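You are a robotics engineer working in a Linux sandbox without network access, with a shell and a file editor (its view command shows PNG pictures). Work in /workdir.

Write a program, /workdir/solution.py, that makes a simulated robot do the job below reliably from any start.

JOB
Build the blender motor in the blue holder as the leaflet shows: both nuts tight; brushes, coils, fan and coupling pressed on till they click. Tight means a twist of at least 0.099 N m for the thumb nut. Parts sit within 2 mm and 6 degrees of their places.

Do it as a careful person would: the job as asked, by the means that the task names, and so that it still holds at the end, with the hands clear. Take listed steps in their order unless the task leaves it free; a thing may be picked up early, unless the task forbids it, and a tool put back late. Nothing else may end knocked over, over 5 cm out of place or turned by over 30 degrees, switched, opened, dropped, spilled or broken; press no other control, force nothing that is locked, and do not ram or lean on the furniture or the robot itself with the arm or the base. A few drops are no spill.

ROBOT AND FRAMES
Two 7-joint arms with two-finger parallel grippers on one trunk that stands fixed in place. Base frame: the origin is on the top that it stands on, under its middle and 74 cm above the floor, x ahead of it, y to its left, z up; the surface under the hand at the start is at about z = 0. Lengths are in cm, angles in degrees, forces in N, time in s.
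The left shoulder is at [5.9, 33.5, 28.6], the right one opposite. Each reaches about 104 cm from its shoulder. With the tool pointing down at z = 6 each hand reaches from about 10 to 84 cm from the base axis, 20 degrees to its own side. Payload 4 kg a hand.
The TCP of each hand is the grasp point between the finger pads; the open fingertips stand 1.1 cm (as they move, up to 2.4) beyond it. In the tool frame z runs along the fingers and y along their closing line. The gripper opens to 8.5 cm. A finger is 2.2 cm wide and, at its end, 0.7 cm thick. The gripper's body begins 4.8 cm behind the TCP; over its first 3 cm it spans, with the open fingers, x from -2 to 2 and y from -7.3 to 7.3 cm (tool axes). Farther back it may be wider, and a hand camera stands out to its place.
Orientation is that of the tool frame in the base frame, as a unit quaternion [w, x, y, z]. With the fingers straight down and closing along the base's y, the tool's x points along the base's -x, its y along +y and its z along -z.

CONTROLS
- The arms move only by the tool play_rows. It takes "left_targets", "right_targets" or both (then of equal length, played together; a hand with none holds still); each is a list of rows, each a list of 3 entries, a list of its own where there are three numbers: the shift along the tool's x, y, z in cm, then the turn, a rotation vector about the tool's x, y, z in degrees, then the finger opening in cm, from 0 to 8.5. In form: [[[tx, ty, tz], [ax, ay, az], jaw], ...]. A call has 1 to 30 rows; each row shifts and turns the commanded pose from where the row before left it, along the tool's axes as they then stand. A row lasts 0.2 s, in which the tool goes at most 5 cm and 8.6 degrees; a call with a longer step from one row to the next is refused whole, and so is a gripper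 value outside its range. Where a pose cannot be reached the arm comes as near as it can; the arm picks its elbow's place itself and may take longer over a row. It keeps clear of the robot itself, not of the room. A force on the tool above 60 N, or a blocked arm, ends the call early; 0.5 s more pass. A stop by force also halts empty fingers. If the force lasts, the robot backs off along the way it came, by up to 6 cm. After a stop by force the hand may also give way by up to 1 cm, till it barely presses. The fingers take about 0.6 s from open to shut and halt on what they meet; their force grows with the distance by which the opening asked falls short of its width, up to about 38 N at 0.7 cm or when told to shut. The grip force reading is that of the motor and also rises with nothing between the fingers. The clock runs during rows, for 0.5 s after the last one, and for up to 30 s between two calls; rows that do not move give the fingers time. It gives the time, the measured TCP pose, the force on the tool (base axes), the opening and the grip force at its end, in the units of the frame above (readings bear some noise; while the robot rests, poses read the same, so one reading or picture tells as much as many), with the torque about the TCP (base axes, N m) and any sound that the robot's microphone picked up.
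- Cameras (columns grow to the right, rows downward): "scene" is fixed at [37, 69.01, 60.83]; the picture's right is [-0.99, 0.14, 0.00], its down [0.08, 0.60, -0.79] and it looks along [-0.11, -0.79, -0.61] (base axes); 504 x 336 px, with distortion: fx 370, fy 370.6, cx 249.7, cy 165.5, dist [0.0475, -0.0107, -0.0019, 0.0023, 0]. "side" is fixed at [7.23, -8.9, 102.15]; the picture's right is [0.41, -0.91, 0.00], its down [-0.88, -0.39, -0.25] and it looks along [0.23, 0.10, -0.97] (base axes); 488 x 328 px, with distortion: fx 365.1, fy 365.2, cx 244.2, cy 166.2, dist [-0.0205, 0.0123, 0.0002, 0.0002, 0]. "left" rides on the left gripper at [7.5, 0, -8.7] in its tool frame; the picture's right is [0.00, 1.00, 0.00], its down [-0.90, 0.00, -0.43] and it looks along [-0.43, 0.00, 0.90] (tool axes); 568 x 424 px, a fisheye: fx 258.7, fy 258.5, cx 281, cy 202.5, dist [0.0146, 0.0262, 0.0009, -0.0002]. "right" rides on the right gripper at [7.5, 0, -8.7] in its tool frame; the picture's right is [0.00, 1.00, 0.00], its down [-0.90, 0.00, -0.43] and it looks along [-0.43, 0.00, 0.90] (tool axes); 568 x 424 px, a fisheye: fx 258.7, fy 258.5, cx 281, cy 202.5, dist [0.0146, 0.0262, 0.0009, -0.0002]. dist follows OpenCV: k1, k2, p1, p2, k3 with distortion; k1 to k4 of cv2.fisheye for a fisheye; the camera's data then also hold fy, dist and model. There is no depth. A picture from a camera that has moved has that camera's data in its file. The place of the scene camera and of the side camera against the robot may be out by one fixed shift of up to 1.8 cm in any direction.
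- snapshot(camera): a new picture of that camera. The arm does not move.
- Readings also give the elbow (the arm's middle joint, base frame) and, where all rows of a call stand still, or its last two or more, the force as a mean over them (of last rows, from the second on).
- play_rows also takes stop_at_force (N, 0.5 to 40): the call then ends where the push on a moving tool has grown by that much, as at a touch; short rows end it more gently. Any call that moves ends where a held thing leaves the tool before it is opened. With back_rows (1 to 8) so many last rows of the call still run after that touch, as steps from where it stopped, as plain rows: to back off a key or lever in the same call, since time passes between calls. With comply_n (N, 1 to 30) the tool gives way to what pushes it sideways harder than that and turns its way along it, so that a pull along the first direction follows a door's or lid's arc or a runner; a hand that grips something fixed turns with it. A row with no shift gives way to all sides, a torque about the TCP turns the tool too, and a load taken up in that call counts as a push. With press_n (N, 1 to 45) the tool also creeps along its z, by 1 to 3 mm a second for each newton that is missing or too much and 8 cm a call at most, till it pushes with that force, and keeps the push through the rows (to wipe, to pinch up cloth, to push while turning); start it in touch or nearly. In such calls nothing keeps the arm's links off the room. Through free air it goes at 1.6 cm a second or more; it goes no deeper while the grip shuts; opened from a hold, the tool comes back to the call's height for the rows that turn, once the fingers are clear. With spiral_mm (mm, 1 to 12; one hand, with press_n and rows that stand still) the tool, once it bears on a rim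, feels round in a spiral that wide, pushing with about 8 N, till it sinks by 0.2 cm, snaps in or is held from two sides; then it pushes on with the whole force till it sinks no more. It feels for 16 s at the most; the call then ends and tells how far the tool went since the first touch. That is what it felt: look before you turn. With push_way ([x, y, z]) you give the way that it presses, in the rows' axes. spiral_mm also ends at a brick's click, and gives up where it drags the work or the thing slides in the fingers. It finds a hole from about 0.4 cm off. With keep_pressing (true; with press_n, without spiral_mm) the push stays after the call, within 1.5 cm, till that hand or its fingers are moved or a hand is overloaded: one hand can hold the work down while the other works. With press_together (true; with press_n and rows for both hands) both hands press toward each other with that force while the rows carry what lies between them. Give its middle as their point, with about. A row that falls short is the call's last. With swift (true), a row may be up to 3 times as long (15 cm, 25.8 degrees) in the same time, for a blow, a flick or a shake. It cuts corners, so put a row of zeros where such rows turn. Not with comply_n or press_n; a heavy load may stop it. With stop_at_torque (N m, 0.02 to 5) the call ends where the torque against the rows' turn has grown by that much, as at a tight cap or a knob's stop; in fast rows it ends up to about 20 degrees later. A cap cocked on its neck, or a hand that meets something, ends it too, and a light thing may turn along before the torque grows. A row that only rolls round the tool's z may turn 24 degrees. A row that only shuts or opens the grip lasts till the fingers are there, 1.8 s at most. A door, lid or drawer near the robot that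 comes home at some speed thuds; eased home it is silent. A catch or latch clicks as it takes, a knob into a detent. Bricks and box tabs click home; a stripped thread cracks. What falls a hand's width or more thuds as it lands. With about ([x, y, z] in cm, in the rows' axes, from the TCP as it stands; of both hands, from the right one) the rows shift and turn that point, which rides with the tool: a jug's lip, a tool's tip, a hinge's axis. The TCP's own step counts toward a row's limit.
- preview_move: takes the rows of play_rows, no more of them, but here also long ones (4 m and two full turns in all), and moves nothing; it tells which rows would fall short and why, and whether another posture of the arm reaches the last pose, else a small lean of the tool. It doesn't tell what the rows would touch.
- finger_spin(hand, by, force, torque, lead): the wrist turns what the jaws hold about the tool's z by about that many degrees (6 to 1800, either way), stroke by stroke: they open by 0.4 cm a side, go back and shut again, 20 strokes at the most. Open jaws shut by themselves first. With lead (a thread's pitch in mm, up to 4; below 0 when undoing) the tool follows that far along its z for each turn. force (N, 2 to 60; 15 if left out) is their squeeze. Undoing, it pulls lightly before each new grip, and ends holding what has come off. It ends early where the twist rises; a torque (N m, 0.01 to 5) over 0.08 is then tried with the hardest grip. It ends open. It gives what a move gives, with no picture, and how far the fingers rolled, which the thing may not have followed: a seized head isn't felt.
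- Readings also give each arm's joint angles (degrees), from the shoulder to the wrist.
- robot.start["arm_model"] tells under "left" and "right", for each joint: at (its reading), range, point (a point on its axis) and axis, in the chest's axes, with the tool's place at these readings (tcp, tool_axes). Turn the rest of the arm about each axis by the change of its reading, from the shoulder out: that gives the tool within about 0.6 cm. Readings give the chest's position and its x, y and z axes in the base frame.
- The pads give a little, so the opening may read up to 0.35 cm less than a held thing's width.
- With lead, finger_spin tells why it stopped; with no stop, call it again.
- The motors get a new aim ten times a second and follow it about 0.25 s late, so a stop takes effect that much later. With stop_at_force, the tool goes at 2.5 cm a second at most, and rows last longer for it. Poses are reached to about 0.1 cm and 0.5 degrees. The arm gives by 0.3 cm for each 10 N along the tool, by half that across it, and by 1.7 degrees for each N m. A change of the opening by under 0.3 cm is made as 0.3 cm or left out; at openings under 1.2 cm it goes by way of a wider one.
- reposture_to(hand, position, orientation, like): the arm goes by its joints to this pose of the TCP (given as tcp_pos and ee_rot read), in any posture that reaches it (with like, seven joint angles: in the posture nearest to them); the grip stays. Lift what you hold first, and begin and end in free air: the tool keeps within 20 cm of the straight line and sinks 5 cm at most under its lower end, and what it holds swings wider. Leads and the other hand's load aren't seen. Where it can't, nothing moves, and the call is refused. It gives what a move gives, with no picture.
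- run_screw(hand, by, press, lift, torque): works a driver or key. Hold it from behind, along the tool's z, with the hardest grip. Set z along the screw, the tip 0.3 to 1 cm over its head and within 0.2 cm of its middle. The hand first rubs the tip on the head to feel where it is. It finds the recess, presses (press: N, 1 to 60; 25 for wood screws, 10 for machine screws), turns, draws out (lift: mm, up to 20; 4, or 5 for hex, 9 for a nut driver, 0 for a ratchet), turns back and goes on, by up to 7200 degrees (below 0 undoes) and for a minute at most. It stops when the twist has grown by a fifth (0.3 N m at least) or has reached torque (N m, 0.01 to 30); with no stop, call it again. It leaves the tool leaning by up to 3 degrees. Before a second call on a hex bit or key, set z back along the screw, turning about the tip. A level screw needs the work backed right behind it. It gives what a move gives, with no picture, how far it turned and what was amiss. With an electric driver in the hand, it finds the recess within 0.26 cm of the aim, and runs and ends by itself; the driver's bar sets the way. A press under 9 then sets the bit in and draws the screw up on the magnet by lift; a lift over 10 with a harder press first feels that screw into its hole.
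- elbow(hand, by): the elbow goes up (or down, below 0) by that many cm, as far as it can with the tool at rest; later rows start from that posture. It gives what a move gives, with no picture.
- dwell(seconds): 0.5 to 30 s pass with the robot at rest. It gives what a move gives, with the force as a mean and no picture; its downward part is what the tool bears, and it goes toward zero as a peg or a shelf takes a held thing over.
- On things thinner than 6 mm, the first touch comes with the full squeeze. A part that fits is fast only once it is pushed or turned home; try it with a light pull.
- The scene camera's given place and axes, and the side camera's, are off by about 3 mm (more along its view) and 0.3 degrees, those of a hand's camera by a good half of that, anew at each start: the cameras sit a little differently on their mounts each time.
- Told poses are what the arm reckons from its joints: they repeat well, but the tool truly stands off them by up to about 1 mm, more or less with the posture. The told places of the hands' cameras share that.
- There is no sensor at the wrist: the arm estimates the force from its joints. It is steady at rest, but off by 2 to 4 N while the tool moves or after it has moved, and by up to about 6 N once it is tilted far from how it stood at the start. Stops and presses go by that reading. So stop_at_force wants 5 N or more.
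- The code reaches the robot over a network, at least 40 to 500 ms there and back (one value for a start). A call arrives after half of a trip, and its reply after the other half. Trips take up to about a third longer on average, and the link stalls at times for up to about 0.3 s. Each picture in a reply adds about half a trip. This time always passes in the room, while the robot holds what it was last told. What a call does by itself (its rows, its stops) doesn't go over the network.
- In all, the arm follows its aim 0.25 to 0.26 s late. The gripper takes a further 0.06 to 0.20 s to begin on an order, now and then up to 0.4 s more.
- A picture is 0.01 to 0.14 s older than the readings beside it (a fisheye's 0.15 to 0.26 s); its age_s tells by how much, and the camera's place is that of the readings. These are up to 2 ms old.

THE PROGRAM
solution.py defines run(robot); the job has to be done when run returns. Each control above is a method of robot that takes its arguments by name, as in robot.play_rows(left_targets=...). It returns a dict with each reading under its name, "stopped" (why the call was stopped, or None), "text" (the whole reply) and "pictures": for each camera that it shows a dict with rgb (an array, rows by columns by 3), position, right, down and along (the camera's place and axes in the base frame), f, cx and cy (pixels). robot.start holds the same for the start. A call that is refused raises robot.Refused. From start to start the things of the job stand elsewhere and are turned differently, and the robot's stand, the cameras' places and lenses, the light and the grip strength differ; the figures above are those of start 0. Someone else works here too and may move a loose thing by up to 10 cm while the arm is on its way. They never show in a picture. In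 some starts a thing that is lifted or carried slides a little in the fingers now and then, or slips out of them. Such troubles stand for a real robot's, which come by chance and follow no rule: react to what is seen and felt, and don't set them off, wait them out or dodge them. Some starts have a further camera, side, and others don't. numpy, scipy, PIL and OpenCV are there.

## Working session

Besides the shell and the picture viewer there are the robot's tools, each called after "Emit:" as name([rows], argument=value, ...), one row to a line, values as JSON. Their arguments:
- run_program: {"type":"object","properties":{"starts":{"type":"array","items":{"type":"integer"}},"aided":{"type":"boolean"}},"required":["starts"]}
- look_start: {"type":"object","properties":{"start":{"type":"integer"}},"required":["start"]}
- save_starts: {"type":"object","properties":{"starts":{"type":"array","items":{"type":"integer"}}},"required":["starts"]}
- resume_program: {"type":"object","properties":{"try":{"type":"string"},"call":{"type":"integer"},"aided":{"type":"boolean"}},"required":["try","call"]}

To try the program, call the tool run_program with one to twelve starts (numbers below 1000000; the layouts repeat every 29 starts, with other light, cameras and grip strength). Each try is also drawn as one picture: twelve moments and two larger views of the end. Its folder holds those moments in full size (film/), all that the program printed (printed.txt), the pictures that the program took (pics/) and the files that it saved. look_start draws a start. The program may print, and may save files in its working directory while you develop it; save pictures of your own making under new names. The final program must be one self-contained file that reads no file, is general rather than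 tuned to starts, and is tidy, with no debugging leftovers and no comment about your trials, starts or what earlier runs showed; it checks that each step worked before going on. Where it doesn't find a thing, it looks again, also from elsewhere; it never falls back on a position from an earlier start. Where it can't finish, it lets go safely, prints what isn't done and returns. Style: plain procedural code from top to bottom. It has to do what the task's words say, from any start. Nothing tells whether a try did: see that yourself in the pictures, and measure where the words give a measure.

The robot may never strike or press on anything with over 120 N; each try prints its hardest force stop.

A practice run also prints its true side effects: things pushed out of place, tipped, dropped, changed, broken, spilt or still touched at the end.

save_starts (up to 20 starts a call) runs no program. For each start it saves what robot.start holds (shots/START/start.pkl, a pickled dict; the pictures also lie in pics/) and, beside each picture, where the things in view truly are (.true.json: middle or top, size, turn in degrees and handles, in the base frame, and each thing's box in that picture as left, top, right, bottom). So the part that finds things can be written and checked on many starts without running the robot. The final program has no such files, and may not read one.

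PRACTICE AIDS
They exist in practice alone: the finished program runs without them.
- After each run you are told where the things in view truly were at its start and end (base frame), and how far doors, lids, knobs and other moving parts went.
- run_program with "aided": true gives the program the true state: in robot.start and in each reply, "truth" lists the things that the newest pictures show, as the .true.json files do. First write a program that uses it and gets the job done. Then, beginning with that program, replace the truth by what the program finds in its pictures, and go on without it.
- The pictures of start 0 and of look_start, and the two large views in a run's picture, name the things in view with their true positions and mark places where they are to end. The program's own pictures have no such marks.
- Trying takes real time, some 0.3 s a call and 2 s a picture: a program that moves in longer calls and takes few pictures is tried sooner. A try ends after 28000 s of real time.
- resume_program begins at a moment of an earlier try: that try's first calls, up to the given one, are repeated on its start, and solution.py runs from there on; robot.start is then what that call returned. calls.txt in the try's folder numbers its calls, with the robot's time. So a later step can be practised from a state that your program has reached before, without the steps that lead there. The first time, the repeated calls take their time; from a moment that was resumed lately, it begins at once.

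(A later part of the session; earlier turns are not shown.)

```bash
cd /workdir/dev; wc -l m*.py d_log.py x_drop.py; cat mk.sh; cat m1_geom.py m3_parts.py
```

```text
   97 m1_geom.py
  118 m2_shapes.py
  122 m3_parts.py
  117 m4_fit.py
  327 m5_arm.py
  270 m6_find.py
  178 m7_grasp.py
  169 m8_look.py
  352 m9_job.py
   85 d_log.py
   27 x_drop.py
 1862 total
#!/bin/bash
# usage: mk.sh extra files...
cd /workdir/dev; cat m1_geom.py m2_shapes.py m3_parts.py m4_fit.py m5_arm.py $(ls m[6-9]_*.py 2>/dev/null) d_log.py "$@" > ../solution.py; python3 -m py_compile ../solution.py
"""Builds the blender motor in the blue holder, in the order of the leaflet.

Lengths are in cm, angles in degrees, poses are 4 x 4 matrices in the base frame.
"""
from collections import Counter
from contextlib import suppress
from functools import lru_cache
from itertools import product

import cv2
import numpy as np
from scipy.ndimage import maximum_filter, maximum_filter1d, minimum_filter
from scipy.spatial.transform import Rotation

# ---------------------------------------------------------------- poses and cameras

X, Y, Z = np.eye(3)


def frame(position=(0, 0, 0), axes=np.eye(3)):
    pose = np.eye(4)
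    pose[:3, :3], pose[:3, 3] = axes, position
    return pose


def turn(axis, degrees):
    return frame(axes=Rotation.from_rotvec(np.radians(degrees) * np.asarray(axis, float)).as_matrix())


def shift(x=0.0, y=0.0, z=0.0):
    return frame((x, y, z))


def inverse(pose):
    return frame(-pose[:3, :3].T @ pose[:3, 3], pose[:3, :3].T)


def apply(pose, points):
    return np.asarray(points) @ pose[:3, :3].T + pose[:3, 3]


def unit(vectors):
    return vectors / (np.linalg.norm(vectors, axis=-1, keepdims=True) + 1e-12)


def wrap(degrees, period=360):
    return (degrees + period / 2) % period - period / 2


def heading(vector):
    return np.degrees(np.arctan2(vector[1], vector[0]))


def angle(a, b):
    return np.degrees(np.arccos(np.clip(a @ b, -1, 1)))


def rotation_between(a, b):
    """The rotation vector, in degrees and in a's axes, that turns pose a into pose b."""
    return np.degrees(Rotation.from_matrix(a[:3, :3].T @ b[:3, :3]).as_rotvec())


def distance(a, b):
    return np.linalg.norm(a[:3, 3] - b[:3, 3])


def camera_pose(picture):
    axes = np.array([picture['right'], picture['down'], picture['along']], float).T
    return frame(picture['position'], Rotation.from_matrix(axes).as_matrix())


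def project(view, points):
    """Pixels of base-frame points in a hand camera's picture."""
    local = apply(inverse(view['pose']), points)
    off_axis = np.hypot(local[..., 0], local[..., 1]) + 1e-9
    t = np.minimum(np.arctan2(off_axis, local[..., 2]), 1.6)
    k = view['dist']
    scale = t * np.polyval([k[3], k[2], k[1], k[0], 1], t ** 2) / off_axis
    return local[..., :2] * scale[..., None] * view['focal'] + view['centre']


def rays(view, pixels):
    """The base-frame directions in which pixels look."""
    local, t, k = (pixels - view['centre']) / view['focal'], np.linspace(0, 1.6, 200), view['dist']
    radius = np.linalg.norm(local, axis=-1, keepdims=True)
    t = np.interp(radius, t * np.polyval([k[3], k[2], k[1], k[0], 1], t ** 2), t)
    return np.concatenate([unit(local) * np.sin(t), np.cos(t)], -1) @ view['pose'][:3, :3].T


def sample(image, pixels):
    """The image's values at fractional pixels."""
    flat = pixels.reshape(-1, 2).astype(np.float32)
    grid = np.concatenate([flat, np.zeros((-len(flat) % 256 + 256, 2), np.float32)]).reshape(-1, 256, 2)
    values = cv2.remap(image, grid, None, cv2.INTER_CUBIC, borderMode=cv2.BORDER_REPLICATE)
    return values.reshape((-1,) + image.shape[2:])[:len(flat)].reshape(pixels.shape[:-1] + image.shape[2:])


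STUD = 2.25         # the studs stand this far either side of the motor's axis, along its x
SLOT = 1.85         # the brushes' slots, along its y
SOCKET = 2.15       # the coils' holes, along its y


def bore(radius, x=0.0, y=0.0, bottom=-1.0):
    return disc(radius, bottom, 20, HOLE, x, y)


def tray(material):
    """A tray with walls that lean outward."""
    prisms = box(10.98, 10.41, 0, 0.4, material)
    for out, half, bottom, top, sharp in ((11.0, 0.25, 0.3, 1.5, False), (11.17, 0.36, 1.5, 1.62, True)):
        prisms += both(box(half, out - 0.57 + half, bottom, top, material, x=out, sharp=sharp)
                       + box(out + half, half, bottom, top, material, y=out - 0.57, sharp=sharp))
    return prisms


SHAPES = {
    'holder': make_shape(box(6.12, 3.76, 0, 0.6, STEEL) + box(4.57, 3.77, 0, 1.1, BLUE, radius=0.3)
                         + disc(2.39, 0.7, 1.1, STEEL) + both(disc(0.63, 0.7, 1.1, STEEL, STUD))
                         + disc(1.38, 1.0, 1.65, STEEL, sharp=False) + disc(1.09, 1.1, 9, HOLE, sharp=False)
                         + both(disc(0.24, 1.0, 9.0, IRON, STUD) + disc(0.255, 9.0, 9.75, WHITE, STUD)), 0.15),
    'stand': make_shape(box(10.44, 2.2, 0, 1.9, CREAM, radius=0.25) + bore(0.43, bottom=0.7)
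                        + sum((box(0.28, 0.43, 1.2, 9, HOLE, -x) + bore(0.27, x, bottom=1.2) for x in (4.77, 8.75)), []), 0.2),
    'blue tray': make_shape(tray(SKY), 0.4),
    'white tray': make_shape(tray(WHITE) + disc(1.92, 0.3, 1.1, STEEL, 5, -4.75, sharp=False), 0.4),
    'tray floor': make_shape(box(9.8, 9.2, 0, 0.4, WHITE), 0.8),
    'leaflet': make_shape(box(21, 14.85, -0.4, 0, CREAM), 0.8),
    'backdrop': make_shape(box(110, 40, 0, 26, WHITE, y=63) + box(110, 35, 0, 42, WHITE, y=68), 3.0),
    'trunk': make_shape(disc(4.8, 0, 4.2, WHITE) + disc(3.0, 4, 12, DARK) + box(9.8, 2.6, 7.4, 10.1, DARK, -1.2, radius=2)
                        + box(6, 2, 10, 45, DARK, -4, radius=2) + disc(5.2, 0, 34, WHITE, 6, 33) + disc(5.2, 0, 34, WHITE, 6, -33), 0.8),
    'bearing': make_shape(disc(1.05, 0, 0.75, STEEL) + disc(0.9, 0, 0.75, RED) + disc(0.6, 0, 0.75, STEEL) + bore(0.43)),
    'long spacer': make_shape(disc(0.57, 0, 2.0, DARK) + bore(0.28)),
    'short spacer': make_shape(disc(0.56, 0, 1.0, WHITE) + bore(0.28)),
    'stator': make_shape(disc(2.8, 0.8, 3.4, IRON) + both(box(3, 1, -1, 9, HOLE, y=3.31) + bore(0.28, STUD)) + bore(1.51)
                         + both(box(1.15, 0.35, 0, 4.2, COPPER, y=1.92, radius=0.2, sharp=False))),
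    'rotor': make_shape(disc(0.4, 0, 9.85, STEEL) + disc(0.29, 9, 12, STEEL) + disc(1.2, 1.6, 5.9, COPPER, sharp=False)
                        + disc(1.43, 2.4, 5.12, IRON) + disc(0.79, 5.9, 7.68, BRASS)),
    'plate': make_shape(disc(2.85, 0, 0.4, BROWN) + bore(0.97) + both(bore(0.28, STUD) + box(0.28, 0.43, -1, 9, HOLE, y=SLOT))),
    'brush': make_shape(box(0.255, 0.4, 0, 0.6, DARK) + box(0.6, 0.8, 0.5, 0.83, DARK) + box(0.6, 0.73, 0.83, 1.58, BRASS)
                        + both(box(0.3, 0.06, 0.9, 1.45, DARK, y=0.78, sharp=False))),
    'bridge': make_shape(both(disc(0.64, 0, 1.9, STEEL, STUD)) + box(STUD, 0.64, 1.4, 1.9, STEEL) + box(0.8, 2.8, 1.4, 1.9, STEEL)
                         + disc(1.6, 1.4, 1.9, STEEL) + disc(1.38, 1.4, 2.3, STEEL, sharp=False) + disc(1.09, 1.9, 9, HOLE, sharp=False)
                         + bore(0.48) + both(bore(0.28, STUD) + bore(0.27, y=SOCKET))),
    'nut': make_shape(disc(0.45, 0, 0.4, BRASS, sharp=False) + disc(0.66, 0.3, 1.4, BRASS) + bore(0.25)),
    'coil': make_shape(disc(0.25, 0.03, 0.6, DARK) + disc(0.61, 0.49, 0.79, DARK) + disc(0.61, 1.84, 2.08, DARK) + disc(0.6, 0.79, 1.84, COPPER)),
    'fan': make_shape(disc(2.2, 0, 0.1, DARK) + disc(0.68, 0, 1.0, DARK) + bore(0.32)
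                      + sum((box(2.2, 0.05, 0, 0.98, DARK, yaw=yaw) for yaw in range(0, 180, 30)), [])),
    'coupling': make_shape(disc(1.0, 0, 1.05, ORANGE) + disc(0.85, 0.5, 1.83, ORANGE, sharp=False) + disc(0.32, -1, 1.0, HOLE)),
}

# What stands in each fixture, and where.
CONTENTS = {
    'leaflet': [],
    'blue tray': [(kind, 6.45 * column, 6.15 * row, 0.4)
                  for row, kinds in zip((-1, 0, 1), [('bearing', 'long spacer', 'short spacer')] * 2 + [('nut', 'nut', 'coupling')])
                  for column, kind in zip((-1, 0, 1), kinds)],
    'white tray': [('stator', -5, -4.75, 0.4), ('plate', 5, -4.75, 1.1), ('bridge', -5, 4.75, 0.4), ('fan', 5, 4.75, 0.4)],
    'stand': [('rotor', 0, 0, 0.7)],
    'holder': [],
}
# The leaflet's steps: each part, its place in the holder's frame, and how far above that it is let go or begins to bind.
STEPS = [('bearing', (0, 0, 1.1), 0.4), ('long spacer', (STUD, 0, 1.1), 0.6), ('long spacer', (-STUD, 0, 1.1), 0.6), ('stator', (0, 0, 2.3), 0),
         ('short spacer', (STUD, 0, 5.7), 0), ('short spacer', (-STUD, 0, 5.7), 0), ('rotor', (0, 0, 0.8), 0), ('plate', (0, 0, 6.7), 0),
         ('brush', (0, SLOT, 6.6), 0.05), ('brush', (0, -SLOT, 6.6), 0.05), ('bridge', (0, 0, 7.1), 0), ('bearing', (0, 0, 9.0), 0.2),
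         ('nut', (STUD, 0, 9.0), 0.5), ('nut', (-STUD, 0, 9.0), 0.5), ('coil', (0, SOCKET, 8.5), 0.05), ('coil', (0, -SOCKET, 8.5), 0.05),
         ('fan', (0, 0, 10.88), 0.2), ('coupling', (0, 0, 11.9), 0.55)]
CLICKING = ('brush', 'coil', 'fan', 'coupling')
BROAD = ('stator', 'plate', 'bridge', 'fan')       # the parts on which another can lie
TWO_FOLD = ('stator', 'plate', 'brush', 'bridge')
EITHER_WAY_UP = ('bearing', 'long spacer', 'short spacer', 'stator', 'plate')
# The ways in which a part can lie.
ATTITUDES = {kind: [np.eye(4), turn(Y, 90), turn(X, 90), turn(X, 180)] for kind, _, _ in STEPS}
ATTITUDES['bridge'] = [np.eye(4), turn(X, 33), turn(X, 180), turn(Y, 90) @ turn(Z, 37), turn(Y, 90) @ turn(Z, -37)]
BULKY = ('trunk', 'leaflet', 'backdrop')
LEANING = shift(z=0.5) @ turn(X, 60) @ shift(y=14.85)       # the leaflet, from the middle of its lower edge

# The gripper is drawn in the plane in which its fingers move: the shape's x, y, z are the tool's y, z, x.
GRIPPER_AXES = frame(axes=np.array([Y, Z, X]).T)


def fingertips(opening):
    """How far the fingertips stand beyond the TCP."""
    return np.sqrt(5.85 ** 2 - (opening / 2 - 0.5) ** 2) - 3.43


def link(a, b, half_width, half_depth):
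    (x, y), span = np.add(a, b) / 2, np.subtract(b, a)
    return box(np.hypot(*span) / 2 + half_width, half_width, -half_depth, half_depth, DARK, x, y, heading(span), half_width)


@lru_cache(None)
def gripper(opening):
    """The shape of the hand at an opening."""
    face, tip = opening / 2, fingertips(opening)
    bend = np.arcsin((face - 0.5) / 5.85)
    elbow = np.array([3.06, -8.4]) + 3.2 * np.array([np.cos(0.6 - bend), np.sin(0.6 - bend)])
    prisms = []
    for side in np.array([[1, 1], [-1, 1]]):
        inner, outer = side * [face + 0.85, tip - 4.45], side * [face + 2.56, tip - 5.1]
        for half, short in ((1.1, 0.3), (0.97, 0.1), (0.78, 0)):
            prisms += box(0.34, 1.75, -half, half, WHITE, side[0] * (face + 0.34), tip - short - 1.75)
        prisms += box(0.32, 2.0, -0.72, 0.72, DARK, side[0] * (face + 1.0), tip - 2.6)
        prisms += link(inner, outer, 0.65, 1.4) + link(side * [1.27, -7.75], inner, 0.62, 1.95) + link(outer, side * elbow, 0.65, 1.4)
    for half, front, back, low, high in ((3.6, -4.8, -8, -1.6, 1.6), (6.6, -6.5, -9.8, -2, 2), (3.9, -7.8, -14, -3.8, 3.8),
                                         (2.0, -8.3, -12.3, -6.1, 10.1), (4.6, -13.8, -18.5, -4.6, 8.4)):
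        prisms += box(half, (front - back) / 2, low, high, DARK, y=(front + back) / 2, radius=0.5)
    return make_shape(prisms, 0.3)


def pads(opening):
    """The finger pads in detail, as the hand's camera sees them: the shape's x, y, z are the tool's z, x, y."""
    prisms, tip = [], fingertips(opening)
    for side in (1, -1):
        rubber, backing, knuckle = (sorted(side * (opening / 2 + np.array(layer))) for layer in ((0, 0.165), (0.165, 0.65), (0.3, 2.5)))
        for layer, material in ((rubber, DARK), (backing, WHITE)):
            prisms += box(1.0, 1.1, *layer, material, tip - 1.0, radius=0.5) + box(1.2, 1.1, *layer, material, tip - 2.54)
        prisms += box(1.5, 1.05, *knuckle, DARK, tip - 5.0, -0.3, sharp=False)
    return make_shape(prisms)
```

```bash
cd /workdir/dev; cat m9_job.py
```

```text
# ---------------------------------------------------------------- handling parts

# Where round its aim a hole is felt for: along the fingers' faces, and across them.
PROBES = [(0, 0), (0.11, 0), (-0.11, 0), (0.05, 0.1), (-0.05, -0.1), (-0.05, 0.1), (0.05, -0.1),
          (0.18, 0.1), (-0.18, -0.1), (-0.18, 0.1), (0.18, -0.1), (0, 0.2), (0, -0.2)]
PRESSES = (12, 18, 24, 30, 35, 40, 45)      # N, with which a part is pressed in turn till it clicks
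STROKE = 70         # how far the fingers turn a nut at a time; the shaft leaves room for no more
TWIST = 0.13        # N m, which a nut must bear to count as tight


def check_grip(hand, view):
    """Follows the held part if the view shows that it has slid down in the fingers."""
    part = world['held'][hand]
    pose = view['tool'] @ part['in hand']
    lower, quality = fit(part['shape'], pose, [view], [0.03, 0.03, 0.3, 1, 1, 0.3], standing(), 14)
    drop, pixels = (pose - lower)[2, 3], np.diff([project(view, apply(where, part['shape']['middle'])) for where in (pose, lower)], axis=0)
    log('slid?', (lower - pose)[:3, 3], pixels, quality)  #dbg
    log_grip(hand, view, pose, quality)  #dbg
    if quality > SEEN and drop > 0.1 and np.linalg.norm(pixels) > 1.6:
        part['pose'] = shift(z=-drop) @ pose
        part['in hand'] = inverse(view['tool']) @ part['pose']


def take(part, plan):
    """Picks a part up."""
    hand, (width, wide), hold = plan['hand'], plan['widths'], plan['twin'] @ plan['hold']
    set_jaw(hand, wide)
    travel(hand, approach(part['pose'] @ hold))
    glide(hand, part['pose'] @ hold @ shift(z=1.5 - BACK_OFF))
    views = two_views(hand)
    if not refit(part, views, usual_slack(part)):
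        forget(part)
        raise Trouble('the %s is not where it was' % part['kind'])
    if not all_in_place(views, part):
        raise Trouble('something near the %s has moved' % part['kind'])
    glide(hand, part['pose'] @ hold @ shift(z=-3))
    reached = any(glide(hand, part['pose'] @ hold, stop_at_force=7) for _ in range(2))      # the force reading may stop it once in free air
    if reached:
        refit(part, views + [look(hand)], np.array(usual_slack(part)) / 2, 4)
        set_jaw(hand, 0)
    if not (reached and width - 0.5 < opening(hand) < width + 0.2):
        set_jaw(hand, wide)
        draw_back(hand, -tool(hand)[:3, 2], BACK_OFF)
        forget(part)
        raise Trouble('the fingers did not get hold of the %s' % part['kind'])
    # The closing fingers square the part up and centre it between them.
    off_aim = (inverse(tool(hand)) @ part['pose'] @ hold)[:3, 3] * [1, 0, 1]
    part.update({'in hand': frame(off_aim) @ inverse(plan['hold']), 'width': width, 'wide': wide, 'clicked': False, 'pushes': 0})
    world['held'][hand], world['clicks'] = part, 0
    draw_back(hand, Z, 1.5)


def bring(hand, goal, host=None, short=0.0):
    """Lowers the held part to a goal, or to so much short of it. If the goal lies in a host, it follows where that is seen."""
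    part, origin = world['held'][hand], host or {'pose': frame()}
    place = inverse(origin['pose']) @ goal

    def tool_at(height, aside=0 * Z):
        return frame(aside + height * Z) @ origin['pose'] @ place @ inverse(part['in hand'])

    mouth = next((height for height in np.arange(12, 0, -0.2) if clearance({**part, 'pose': shift(z=height) @ goal}, standing(), 0.2) < 0.15), 0) + 0.4
    tolerance = max(0.15, (mouth - short - 0.6) / 4) if host else 0.8
    # A brush comes in from the outside, so that it does not land on the commutator.
    outward = 0.4 * unit((goal - origin['pose'])[:3, 3] * [1, 1, 0]) * (host is not None and part['kind'] == 'brush')
    travel(hand, [tool_at(max(mouth + 2, 14 - goal[2, 3]) if host else 4, outward), tool_at(0)])
    for count in (1, 3, len(PROBES)):
        glide(hand, tool_at(mouth + 0.9, outward))
        views = two_views(hand)
        check_grip(hand, views[-1])
        if host and not refit(host, views, [0.15, 0.15, 0, 0, 0, 0.5]):
            raise Trouble('the %s is not where it was' % host['kind'])
        glide(hand, tool_at(mouth, outward), stop_at_force=6)
        for along, across in PROBES[:count]:
            aside = along * np.cross(tool(hand)[:3, 1], Z) + across * tool(hand)[:3, 1]
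            if aside.any() or outward.any():
                glide(hand, tool_at(mouth, aside), stop_at_force=6)
            glide(hand, tool_at(short, aside), 0.5, stop_at_force=5)
            if host and part['kind'] == 'coupling':
                # It binds as soon as it meets the shaft, so only a push shows whether it is going on.
                press(hand, PRESSES[:2])
            left = (part['pose'] - origin['pose'] @ place)[2, 3] - short
            log_truth(part)  #dbg
            log('left', (part['pose'] - origin['pose'] @ place)[:3, 3] - short * Z, 'mouth', mouth, along, across)  #dbg
            if left < tolerance:
                return
            glide(hand, tool_at(mouth, aside), 1.0)
    raise Trouble('the %s did not go in' % part['kind'])


def press(hand, forces):
    """Presses straight down with one force after the other, till something clicks."""
    start = world['aim'][hand]
    for force in forces:
        if not world['clicks']:
            now = tool(hand)
            back = ((start - now)[:3, 3] * [1, 1, 0]) @ now[:3, :3], rotation_between(now, start)
            play(hand, [back] + still(5), press_n=force, push_way=(-now[2, :3]).tolist())
            if world['held'][hand]: log_truth(world['held'][hand])  #dbg
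    world['aim'][hand] = tool(hand)


def let_go(hand, expected, rise=0.0):
    """Opens the fingers, draws back and sees where the part has come to rest. Its height is known but for the rise."""
    part, world['held'][hand] = world['held'][hand], None
    log_truth(part)  #dbg
    set_jaw(hand, part['wide'] - 0.1)
    part['pose'] = expected
    draw_back(hand, -tool(hand)[:3, 2], 4)
    see_again(hand, part, rise)


def see_again(hand, part, rise):
    """Looks where a part has come to rest, unless a click has told that."""
    if not part.get('clicked'):
        views = two_views(hand)
        if not refit(part, views, [0.08, 0.08, rise, 0, 0, 3] if rise else usual_slack(part)):
            forget(part)
        all_in_place(views, part)
    log_truth(part)  #dbg


def set_down(hand, goal):
    """Leaves the held part on the mat, or the rotor in its stand."""
    part = world['held'][hand]
    in_stand = part['kind'] == 'rotor' and goal[2, 2] > 0.9
    bring(hand, goal, world['stand'] if in_stand else None, 0.04)
    let_go(hand, goal if in_stand else shift(z=-lowest({**part, 'pose': goal})) @ goal)


def put_aside(hand):
    """Sets down what a hand is left holding: upright if that can be done, else lying, else on what is right under it."""
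    part = world['held'][hand]
    hold, widths = inverse(part['in hand']), (part['width'], part['wide'])
    draw_back(hand, Z, 1.5)
    for attitude in ATTITUDES[part['kind']]:
        places = np.array(upright_places(part) if attitude[2, 2] > 0.9 else free_places(part, attitude)).reshape(-1, 1, 4, 4)
        places, _ = reachable((places @ twins(part['kind'])).reshape(-1, 4, 4), hold, 65)
        for drop in DROPS + (1.1,):
            _, goal, _ = best_stance(hand, shift(z=drop) @ places, [(hold, 1)], widths, standing(), np.inf)
            if goal is not None:
                return set_down(hand, goal)
    glide(hand, shift(z=-lowest(part)) @ world['aim'][hand], 1.0, stop_at_force=5)
    let_go(hand, part['pose'])


def reach_over(part, tips, width, sweep=0):
    """Takes a hand over a part in the motor, its fingertips to the handiest of some poses that count from the part's foot."""
    def tool_at(tip):
        return frame(part['pose'][:3, 3], world['holder']['pose'][:3, :3]) @ tip @ shift(z=fingertips(width)) @ DOWN

    def route(tip):
        return approach(tool_at(tip)) + [tool_at(tip) @ turn(Z, yaw) for yaw in (sweep, 0, -sweep)]

    hand, tip = min(product(HANDS, tips), key=lambda option: best_posture(option[0], route(option[1]))[0]
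                    + 50 * (not hand_fits(tool_at(option[1]), (width, width), standing(part))))
    set_jaw(hand, width)
    travel(hand, route(tip))
    glide(hand, tool_at(tip) @ shift(z=-3.5))
    if not refit(part, two_views(hand), [0.1, 0.1, 0.1, 0, 0, 0]):
        forget(part)
        raise Trouble('the %s is not where it was' % part['kind'])
    if not glide(hand, tool_at(tip), stop_at_force=7):
        draw_back(hand, Z, 4)
        raise Trouble('the fingers met something over the %s' % part['kind'])
    return hand


def push_home(part, other):
    """Presses a part home with the fingertips. If it is a brush, the other one may click with it."""
    over = shift(z=part['shape']['skin'][:, 2].max() + 0.4)
    if part['kind'] == 'brush':
        # The plate rocks under one brush alone. So there is a finger on each, and the one on this brush is a little lower.
        side = np.sign(apply(inverse(world['holder']['pose']), middle(part))[1])
        hand = reach_over(part, [over @ shift(y=-side * SLOT) @ turn(X, -side * 2.5) @ turn(Z, yaw) for yaw in (0, 180)], 3.1)
    else:
        hand = reach_over(part, [over @ turn(Z, yaw) for yaw in range(0, 360, 90)], 1.3 if part['kind'] in ('fan', 'bearing') else 0)
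    world['clicks'] = 0
    press(hand, PRESSES if part['kind'] in CLICKING else (8,))
    part['clicked'], part['pushes'] = world['clicks'] > 0, part.get('pushes', 0) + 1
    if other is not None and world['clicks'] > 1:
        other['clicked'] = True
    draw_back(hand, Z, 3)
    see_again(hand, part, 0.2)


def tighten(nut):
    """Screws a nut down till it has twice running borne the twist, and ends with a stroke as hard as the fingers can make it."""
    seat = (world['holder']['pose'] - nut['pose'])[2, 3] + 9.0
    hand = reach_over(nut, [shift(z=max(seat + 0.9, 0.4)) @ turn(Z, yaw) for yaw in (0, 180)], 2.1, STROKE / 2)
    middle_of_stroke, stops = world['aim'][hand], 0

    def stroke(torque):
        glide(hand, middle_of_stroke @ turn(Z, -STROKE / 2))
        reply = act('finger_spin', hand=hand, by=STROKE, force=38, torque=torque, lead=0.8)
        log_truth(nut)  #dbg
        world['aim'][hand] = tool(hand)
        return 'twist' in str(reply['stopped'])

    for _ in range(45):
        stops = stops + 1 if stroke(TWIST) else 0
        if stops == 2:
            stroke(2 * TWIST)
            break
    nut['tight'], nut['pose'] = stops == 2, shift(z=seat) @ nut['pose']
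    glide(hand, middle_of_stroke)
    draw_back(hand, Z, 3)
    see_again(hand, nut, 0.2)


# ---------------------------------------------------------------- the job

def shift_part(part):
    """Moves a part to where it is easier to take. Returns whether there is a way."""
    plan = plan_regrip(part)
    if plan:
        take(part, plan)
        set_down(plan['hand'], plan['goal'])
    return bool(plan)


def fit_part(part, place, short):
    """Takes an upright part to its place in the motor. Returns whether there is a way."""
    kind, holder = part['kind'], world['holder']
    above = shift(z=0 if kind in CLICKING else short)
    plan = plan_move(part, holder['pose'] @ above @ place @ twins(kind), [0], 33)
    if plan:
        hand, place = plan['hand'], inverse(holder['pose'] @ above) @ plan['goal']
        take(part, plan)
        bring(hand, holder['pose'] @ above @ place, holder, short - above[2, 3])
        if kind in CLICKING and kind != 'brush':
            press(hand, PRESSES)
            log('pressed', (part['pose'] - holder['pose'] @ place)[:3, 3], world['clicks'])  #dbg
        part['clicked'], seat = kind in CLICKING and world['clicks'] > 0, holder['pose'] @ place
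        stays_up = kind in CLICKING + ('nut',) and not part['clicked']
        let_go(hand, shift(z=stays_up * max((part['pose'] - seat)[2, 3], 0)) @ seat, 0.2)
    return bool(plan)


def in_the_way(part, *but):
    """The loose parts that lie on this part, or in the holder."""
    return [other for other in loose(part, *but) if np.linalg.norm((middle(other) - middle(world['holder']))[:2]) < 5
            or (separation(other, part) < 0.15 and middle(other)[2] > middle(part)[2])]


def occupant(kind, place):
    """The part of this kind that stands at a place in the motor or just over it, or None."""
    for part in standing():
        x, y, z = (inverse(world['holder']['pose'] @ place) @ part['pose'])[:3, 3]
        if part['kind'] == kind and part['pose'][2, 2] > 0.94 and np.hypot(x, y) < 0.4 and -0.5 < z < 1.1:
            return part
    return None


def fetch(kind, place, short, *but):
    """Does the next thing that brings a loose part of this kind nearer to a place in the motor."""
    if not any(part['kind'] == kind for part in loose(*but)):
        search_bench(kind)
    parts, goal = [part for part in loose(*but) if part['kind'] == kind], world['holder']['pose'] @ place
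    if not parts:
        raise Stuck('no %s was found' % kind)
    part = min(parts, key=lambda part: distance(part['pose'], goal) - 100 * part['pose'][2, 2])
    neighbours = [other for other in sorted(loose(part, *but), key=lambda other: separation(other, part)) if separation(other, part) < 6]
    if not (any(shift_part(other) for other in in_the_way(part, *but)) or (part['pose'][2, 2] > 0.94 and fit_part(part, place, short))
            or shift_part(part) or any(shift_part(other) for other in neighbours)):
        forget(part)
        raise Trouble('there is no way to take the %s' % kind)


def seated(part, goal):
    """Whether a part has clicked, or else is down at its goal and has been tightened or pushed as its kind needs."""
    pushes = 2 if part['kind'] in CLICKING else int(part['kind'] == 'bearing')
    worked = part.get('tight') if part['kind'] == 'nut' else part.get('pushes', 0) >= pushes
    return part.get('clicked') or (worked and (part['pose'] - goal)[2, 3] < 0.3)


def advance(kind, place, short):
    """Does the next thing that a step of the leaflet needs. Returns whether the step is done."""
    for hand in HANDS:
        if world['held'][hand] is not None:
            put_aside(hand)
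    search_near()
    goal, part = world['holder']['pose'] @ place, occupant(kind, place)
    other = occupant(kind, turn(Z, 180) @ place) if kind == 'brush' else None
    if part is None:
        fetch(kind, place, short, other)
    elif seated(part, goal):
        part['pose'] = frame(goal[:3, 3], part['pose'][:3, :3])
        part['place'] = inverse(world['holder']['pose']) @ part['pose']
        return True
    elif kind == 'nut':
        tighten(part)
    elif kind == 'brush' and other is None:
        fetch(kind, turn(Z, 180) @ place, short, part)
    elif kind in CLICKING + ('bearing',) and part.get('pushes', 0) < 2:
        push_home(part, other)
    else:
        fetch(kind, place, short, other)
    return False


def build_step(kind, position, short):
    """Fits one part, and tries again if something goes wrong."""
    troubles = Counter()
    for attempt in range(25):
        log('=== step', kind, attempt, 'call', CALLS[0]); save(kind, position)  #dbg
        try:
            if advance(kind, shift(*position), short):
                return
        except (Trouble, world['robot'].Refused) as trouble:
            log('TROUBLE', trouble)  #dbg
            world['failed'].append(world['errand'])
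            troubles[str(trouble)] += 1
            if troubles[str(trouble)] == 6:
                raise Stuck(trouble)
    raise Stuck('the %s did not stay in its place' % kind)


def begin(robot):
    """Raises the hands and finds the things on the bench."""
    world.update(robot=robot, reading=robot.start, things=[new_thing('trunk', frame())], lost=[], inspected=[], failed=[], clicks=0,
                 held=dict.fromkeys(HANDS), jaw=dict.fromkeys(HANDS, 8.5))
    world['aim'] = {hand: tool(hand) for hand in HANDS}
    world['mount'] = {hand: inverse(tool(hand)) @ camera_pose(robot.start['pictures'][hand]) for hand in HANDS}
    for hand in HANDS:
        glide(hand, raised(hand, tool(hand), 42), 4.0)
    views = survey(STATIONS[0])
    calibrate('left', views[:len(STATIONS[0])])
    calibrate('right', views[len(STATIONS[0]):])
    find_fixtures(views)
    search_near()
    follow_up(views)
    if missing():
        follow_up(survey(STATIONS[1]))


def run(robot):
    steps, faults = list(STEPS), []
    try:
        begin(robot)
        while steps:
            build_step(*steps[0])
            steps.pop(0)
    except Stuck as reason:
        faults = [str(reason)] + ['the %s is not fitted' % kind for kind, _, _ in steps]
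    for hand in HANDS:
        with suppress(Trouble):
            if world['held'][hand] is not None:
                put_aside(hand)
        with suppress(Trouble):
            park(hand)
    faults += ['the %s did not click' % part['kind'] for part in world['things'] if 'place' in part and part['kind'] in CLICKING and not part.get('clicked')]
    print('Not done: ' + '; '.join(faults) if faults else 'The motor is built.')
```

```bash
cd /workdir/dev; cat m5_arm.py
```

```text
# ---------------------------------------------------------------- the arms' geometry

HANDS = ('left', 'right')
OTHER = {'left': 'right', 'right': 'left'}
SIDE = {'left': 1, 'right': -1}
SIGNS = {'left': np.array([-1, 1, 1, 1, 1, 1, 1]), 'right': np.array([1, 1, -1, 1, -1, 1, -1])}
LOWEST, HIGHEST = np.array([-175, 2, -175, 2, -175, 2, -175]), np.array([175, 126, 175, 145, 175, 117, 175])
UPPER_ARM, FOREARM, HAND = 42.08, 31.44, 30.95
SWIVELS = np.arange(-65, 66, 10)
READY = np.array([0, 15, 0, 55, 0, 100, 0])         # the hand high over the bench
PARKED = np.array([-75, 15, 0, 55, 0, 100, 0])      # the same, turned aside
DOWN = turn(Y, 180)

# What the program knows: the robot, its last reading, the things on the bench, and for each hand the pose and
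# opening last asked for, its camera's correction and what it holds.
world = {}


class Trouble(Exception):
    """Something did not work, but may at another try."""


class Stuck(Exception):
    """The job cannot go on."""


def shoulder(hand):
    return np.array([6, 33 * SIDE[hand], 28.58])


def euler_zyz(axes):
    return np.degrees([np.arctan2(axes[:, 1, 2], axes[:, 0, 2]), np.arccos(np.clip(axes[:, 2, 2], -1, 1)),
                       np.arctan2(axes[:, 2, 1], -axes[:, 2, 0])]).T


def postures(hand, pose):
    """Joint angles that reach the pose, one set for each swivel of the elbow. The shoulder and the wrist always bend the same way."""
    to_wrist = pose[:3, 3] - HAND * pose[:3, 2] - shoulder(hand)
    span, line = np.linalg.norm(to_wrist), unit(to_wrist)
    if not 25.3 < span < 72.6:
        return None
    up, swivels = unit(Z - line[2] * line), np.radians(SWIVELS)[:, None]
    along = (span ** 2 + UPPER_ARM ** 2 - FOREARM ** 2) / (2 * span)
    elbows = along * line + np.sqrt(UPPER_ARM ** 2 - along ** 2) * (np.cos(swivels) * up + np.sin(swivels) * np.cross(line, up))
    upper, fore = unit(elbows), unit(to_wrist - elbows)
    hinge = unit(np.cross(upper, fore))
    first = euler_zyz(np.stack([np.cross(hinge, upper), hinge, upper], 2))
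    last = euler_zyz(np.stack([np.cross(hinge, fore), hinge, fore], 1) @ pose[:3, :3] * [-1, -1, 1])
    return np.column_stack([first, np.degrees(np.arccos((upper * fore).sum(1))), last]) * SIGNS[hand]


def best_posture(hand, poses):
    """The strain of the easiest posture that passes through all the poses, and its joint angles at each; or infinity and None."""
    options = [postures(hand, pose) for pose in poses]
    if any(option is None for option in options):
        return np.inf, None
    options = np.array(options)
    margin = np.minimum(options - LOWEST, HIGHEST - options)
    strain = ((np.maximum(30 - margin, 0) / 20) ** 2).sum(2) + ((options[..., [0, 2, 4, 6]] / [170, 170, 140, 300]) ** 2).sum(2)
    strain = strain.max(0) + (SWIVELS / 50) ** 2
    strain[(margin.min((0, 2)) < 3) | (np.abs(np.diff(options, axis=0)) > 60).any((0, 2))] = np.inf
    return strain.min(), options[:, strain.argmin()] if strain.min() < np.inf else None


def arm_at(hand, joints):
    """The elbow, the wrist and the tool's pose at these joint angles."""
    joints = joints * SIGNS[hand]
    upper = Rotation.from_euler('ZYZ', joints[:3], degrees=True).as_matrix()
    fore = upper @ turn(Y, joints[3])[:3, :3]
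    axes = fore @ Rotation.from_euler('ZYZ', joints[4:], degrees=True).as_matrix() * [-1, -1, 1]
    elbow = shoulder(hand) + UPPER_ARM * upper[:, 2]
    wrist = elbow + FOREARM * fore[:, 2]
    return elbow, wrist, frame(wrist + HAND * axes[:, 2], axes)


# ---------------------------------------------------------------- keeping clear

def new_thing(kind, pose):
    return {'kind': kind, 'shape': SHAPES[kind], 'pose': pose}


def hand_at(pose, opening):
    return {'shape': gripper(round(opening, 1)), 'pose': pose @ GRIPPER_AXES}


def standing(*but):
    """The things that are not in a hand."""
    left_out = list(but) + list(world['held'].values())
    return [thing for thing in world['things'] if not any(thing is other for other in left_out)]


def loose(*but):
    """The parts that are neither in a hand nor in the motor."""
    return [thing for thing in standing(*but) if thing['kind'] in GRIPS and 'place' not in thing]


def forget(part):
    """Notes that a part is no longer where it was."""
    log('forget', part['kind'], middle(part))  #dbg
    world['things'] = [thing for thing in world['things'] if thing is not part]
    world['lost'].append(part)
    world['inspected'] = [spot for spot in world['inspected'] if np.linalg.norm(spot - middle(part)) > 3]


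def lowest(body):
    return (body['shape']['skin'] @ body['pose'][2, :3]).min() + body['pose'][2, 3]


def separation(one, other):
    return gap(other['shape'], apply(inverse(other['pose']) @ one['pose'], one['shape']['skin'])).min()


def clearance(body, things, enough=1.5):
    """How far a body is from the bench and the things, as far as that is under enough."""
    least = min(enough, lowest(body))
    for thing in things:
        if gap(body['shape'], apply(inverse(body['pose']), middle(thing))) < thing['shape']['reach'] + least:
            for one, other in ((body, thing), (thing, body)):
                points = apply(inverse(other['pose']) @ one['pose'], one['shape']['skin'])
                points = points[(np.abs(points - other['shape']['middle']) < other['shape']['half'] + max(least, 0)).all(1)]
                least = gap(other['shape'], points).min(initial=least)
        if least < -0.3:
            break
    return least


def arm_clearance(hand, joints):
    """How far the arm is from the bench, from what stands on it and from the other arm, once that is parked."""
    elbow, wrist, pose = arm_at(hand, joints)
    upper = np.linspace(shoulder(hand), elbow, 12)[3:] - 1.5 * Z
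    points = np.concatenate([upper, np.linspace(elbow, wrist, 8), np.linspace(wrist, apply(pose, -18 * Z), 4)])
    gaps = [gap(thing['shape'], apply(inverse(thing['pose']), points[len(upper) * (thing['kind'] == 'trunk'):])).min()
            for thing in standing() if thing['kind'] in BULKY]
    other = np.linspace(shoulder(OTHER[hand]), arm_at(OTHER[hand], PARKED)[0], 12)
    return min(gaps + [points[:, 2].min() - 3, np.linalg.norm(points[:, None] - other, axis=2).min() - 6]) - 5


def carried_clearance(hand, pose, enough):
    """The clearance of the hand and its load at a pose."""
    least, load = clearance(hand_at(pose, opening(hand)), standing(), enough), world['held'][hand]
    return least if load is None else clearance({'shape': load['shape'], 'pose': pose @ load['in hand']}, standing(), least)


# ---------------------------------------------------------------- moving

def tool(hand):
    reading = world['reading']
    return frame(reading[hand + '_tcp_pos'], Rotation.from_quat(np.roll(reading[hand + '_ee_rot'], -1)).as_matrix())


def opening(hand):
    return min(max(world['reading'][hand + '_gripper_width'], 0.0), 8.5)


def act(control, **arguments):
    """Calls one of the robot's controls, and keeps track of what the hands hold."""
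    reply = world['reading'] = getattr(world['robot'], control)(**arguments)
    log_act(control, arguments, reply)  #dbg
    world['clicks'] += sum(str(reply.get('heard')).count(sound) for sound in ('snap', 'click'))
    for hand, load in world['held'].items():
        if load is not None:
            load['pose'] = tool(hand) @ load['in hand']
            if opening(hand) < load['width'] - 0.55:
                world['held'][hand], world['aim'][hand] = None, tool(hand)
                forget(load)
                raise Trouble('the %s slipped out' % load['kind'])
    return reply


def play(hand, steps, **options):
    """Plays rows of shift and turn with the opening last asked for."""
    rows = [[list(map(float, move)), list(map(float, spin)), float(world['jaw'][hand])] for move, spin in steps]
    return act('play_rows', **{hand + '_targets': rows}, **options)


def still(count):
    return [((0, 0, 0), (0, 0, 0))] * count


def set_jaw(hand, width):
    world['jaw'][hand] = min(width, 8.5)
    play(hand, still(2))


def glide(hand, goal, step=2.5, **options):
    """Moves the tool to goal in a straight line. Returns whether it got there without a stop."""
    start, touching = world['aim'][hand], 'leant' in world['reading']['text']
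    way, spin = goal[:3, 3] - start[:3, 3], rotation_between(start, goal)
    count = int(max(np.linalg.norm(way) / step, np.linalg.norm(spin) / 7)) + 1
    steps = [(way @ (start @ turn(spin, k / count))[:3, :3] / count, spin / count) for k in range(count)] + still(1)
    stopped = any(play(hand, steps[first:first + 30], **options)['stopped'] for first in range(0, len(steps), 30))
    arrived = not stopped and distance(tool(hand), goal) < 0.5 and np.linalg.norm(rotation_between(tool(hand), goal)) < 3
    world['aim'][hand] = goal if arrived else tool(hand)
    if 'leant' in world['reading']['text'] and not touching:
        glide(hand, start)
        raise Trouble('the %s arm touched something' % hand)
    return arrived


def swing(hand, joints, goal):
    """Takes the arm straight to the joint angles of a goal, in stages. Returns whether it got there."""
    start = np.array(world['reading'][hand + '_joint angles'])
    stages = np.linspace(start, joints, int(np.abs(joints - start).max() / 50) + 2)[1:]
    for like, pose in zip(stages, [arm_at(hand, stage)[2] for stage in stages[:-1]] + [goal]):
        quaternion = np.roll(Rotation.from_matrix(pose[:3, :3]).as_quat(), 1)
        try:
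            reply = act('reposture_to', hand=hand, position=pose[:3, 3].tolist(), orientation=quaternion.tolist(), like=like.tolist())
        except world['robot'].Refused as refusal:
            log('refused', refusal, start, like, joints)  #dbg
            return False
        astray = reply['stopped'] or distance(tool(hand), pose) > 0.5
        world['aim'][hand] = tool(hand) if astray else pose
        if astray:
            return False
    return True


def raised(hand, pose, height, way=Z):
    """The pose lifted along a way to a height, and drawn toward the middle of the arm's range if it is out of reach there."""
    lifted = frame(way / way[2] * max(height - pose[2, 3], 0)) @ pose
    outward = (lifted[:3, 3] - HAND * lifted[:3, 2] - shoulder(hand)) * [1, 1, 0]
    inward = unit(outward) * (1 if np.linalg.norm(outward) < 35 else -1)
    options = [frame(inward * amount) @ lifted for amount in range(0, 30, 2)]
    return min(options, key=lambda option: min(best_posture(hand, [option])[0], 99) + 0.3 * distance(option, lifted))


def line_is_clear(hand, start, goal, margin, at_first):
    """Whether the hand and its load keep a margin along a line. It may grow to that from a smaller one."""
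    way, count = goal[:3, 3] - start[:3, 3], int(distance(start, goal) / 0.7)
    return all(carried_clearance(hand, frame(way * k / count) @ start, margin + 0.1) > min(margin, at_first + 0.04 * k) for k in range(1, count + 1))


def way_up(hand, pose, height):
    """A pose at a height to which the hand has a clear, straight way from this pose, or None."""
    for at_first in (0.2, carried_clearance(hand, pose, 0.3) - 0.2):
        for way in (Z, Z - 2 * pose[:3, 2], Z + 0.6 * X, Z + 0.6 * Y, Z - 0.6 * Y, Z - 0.6 * X):
            lifted = raised(hand, pose, height, way)
            if line_is_clear(hand, pose, lifted, 0.2, at_first):
                return lifted
    return None


def draw_back(hand, way, least):
    """Moves the tool along a way, by least or more, till the hand and its load are well clear of everything."""
    poses = [frame(way * length) @ world['aim'][hand] for length in np.arange(least, 14)]
    goal, at_first = poses[0], clearance(hand_at(world['aim'][hand], opening(hand)), standing(), 0)
    for pose in poses:
        if clearance(hand_at(pose, opening(hand)), standing()) < at_first - 0.2:
            break
        if carried_clearance(hand, pose, 0.7) > 0.6:
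            goal = pose
            break
    glide(hand, goal, 1.5)


def swing_is_clear(hand, start, goal):
    """Whether the arm can go straight from one set of joint angles to another with room to spare."""
    return all(arm_clearance(hand, joints) > 1 and carried_clearance(hand, arm_at(hand, joints)[2], 2.5) > 2
               for joints in np.linspace(start, goal, int(np.abs(goal - start).max() / 4) + 3))


def cross_bench(hand, poses):
    """Takes the tool over everything to the first pose, in a posture that also suits the others."""
    for height in (0, 9, 14, 20, 28, 36, 44, 52):
        here, there = way_up(hand, world['aim'][hand], height), way_up(hand, poses[0], height)
        if here is None or there is None:
            continue
        now, nearby = np.array(world['reading'][hand + '_joint angles']), postures(hand, here)
        if nearby is not None and height:
            now = nearby[np.abs(nearby - now).max(1).argmin()]
        strain, joints = best_posture(hand, [there] + poses)
        if joints is None:
            strain, joints = best_posture(hand, [there])
        if joints is not None and swing_is_clear(hand, now, joints[0]):
            if distance(here, world['aim'][hand]) > 0.1:
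                glide(hand, here, 4.0)
            if swing(hand, joints[0], there) and (distance(there, poses[0]) < 0.1 or glide(hand, poses[0], 4.0)):
                return
    raise Trouble('the %s hand found no way' % hand)


def parked(hand):
    return distance(tool(hand), arm_at(hand, PARKED)[2]) < 3


def park(hand):
    if not parked(hand):
        cross_bench(hand, [arm_at(hand, READY)[2]])
        swing(hand, PARKED, arm_at(hand, PARKED)[2])


def travel(hand, poses):
    """Gets the other arm out of the way and takes this one's tool to the first pose."""
    world['errand'] = hand, poses[-1]
    park(OTHER[hand])
    if parked(hand):
        swing(hand, READY, arm_at(hand, READY)[2])
    cross_bench(hand, poses)


# ---------------------------------------------------------------- looking

def look(hand):
    """A view from the hand's camera."""
    reply = world['robot'].snapshot(camera=hand)
    LAST_TRUTH[0] = reply.get('truth', [])  #dbg
    picture = reply['pictures'][hand]
    view = {'image': picture['rgb'].astype(np.float32) / 255, 'pose': tool(hand) @ world['mount'][hand],
            'focal': np.array([picture['f'], picture['fy']]), 'centre': np.array([picture['cx'], picture['cy']]),
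            'dist': picture['dist'], 'tool': tool(hand), 'opening': opening(hand), 'hand': [hand_at(tool(hand), opening(hand))]}
    view['unblocked'] = unblocked(view, [thing for thing in standing() if thing['kind'] == 'leaflet'])
    log_view(hand, view)  #dbg
    return view


def calibrate(hand, views):
    """Finds from the finger pads in its pictures how far the camera sits off its told place, and puts the views right."""
    offsets = []
    for view in views:
        told, bare = view['tool'] @ inverse(GRIPPER_AXES), {**view, 'hand': []}
        trials = [fit(pads(view['opening']), frame(depth * view['pose'][:3, 2]) @ told, [bare], [0.14] * 3 + [0] * 3, reach=12) for depth in (-0.3, 0, 0.3)]
        seen, quality = max(trials, key=lambda trial: trial[1])
        offsets.append((told - seen)[:3, 3] @ view['tool'][:3, :3])
        log('calibrate', hand, offsets[-1], quality)  #dbg
    world['mount'][hand] = frame(np.median(offsets, 0)) @ world['mount'][hand]
    for view in views:
        view['pose'] = view['tool'] @ world['mount'][hand]
```

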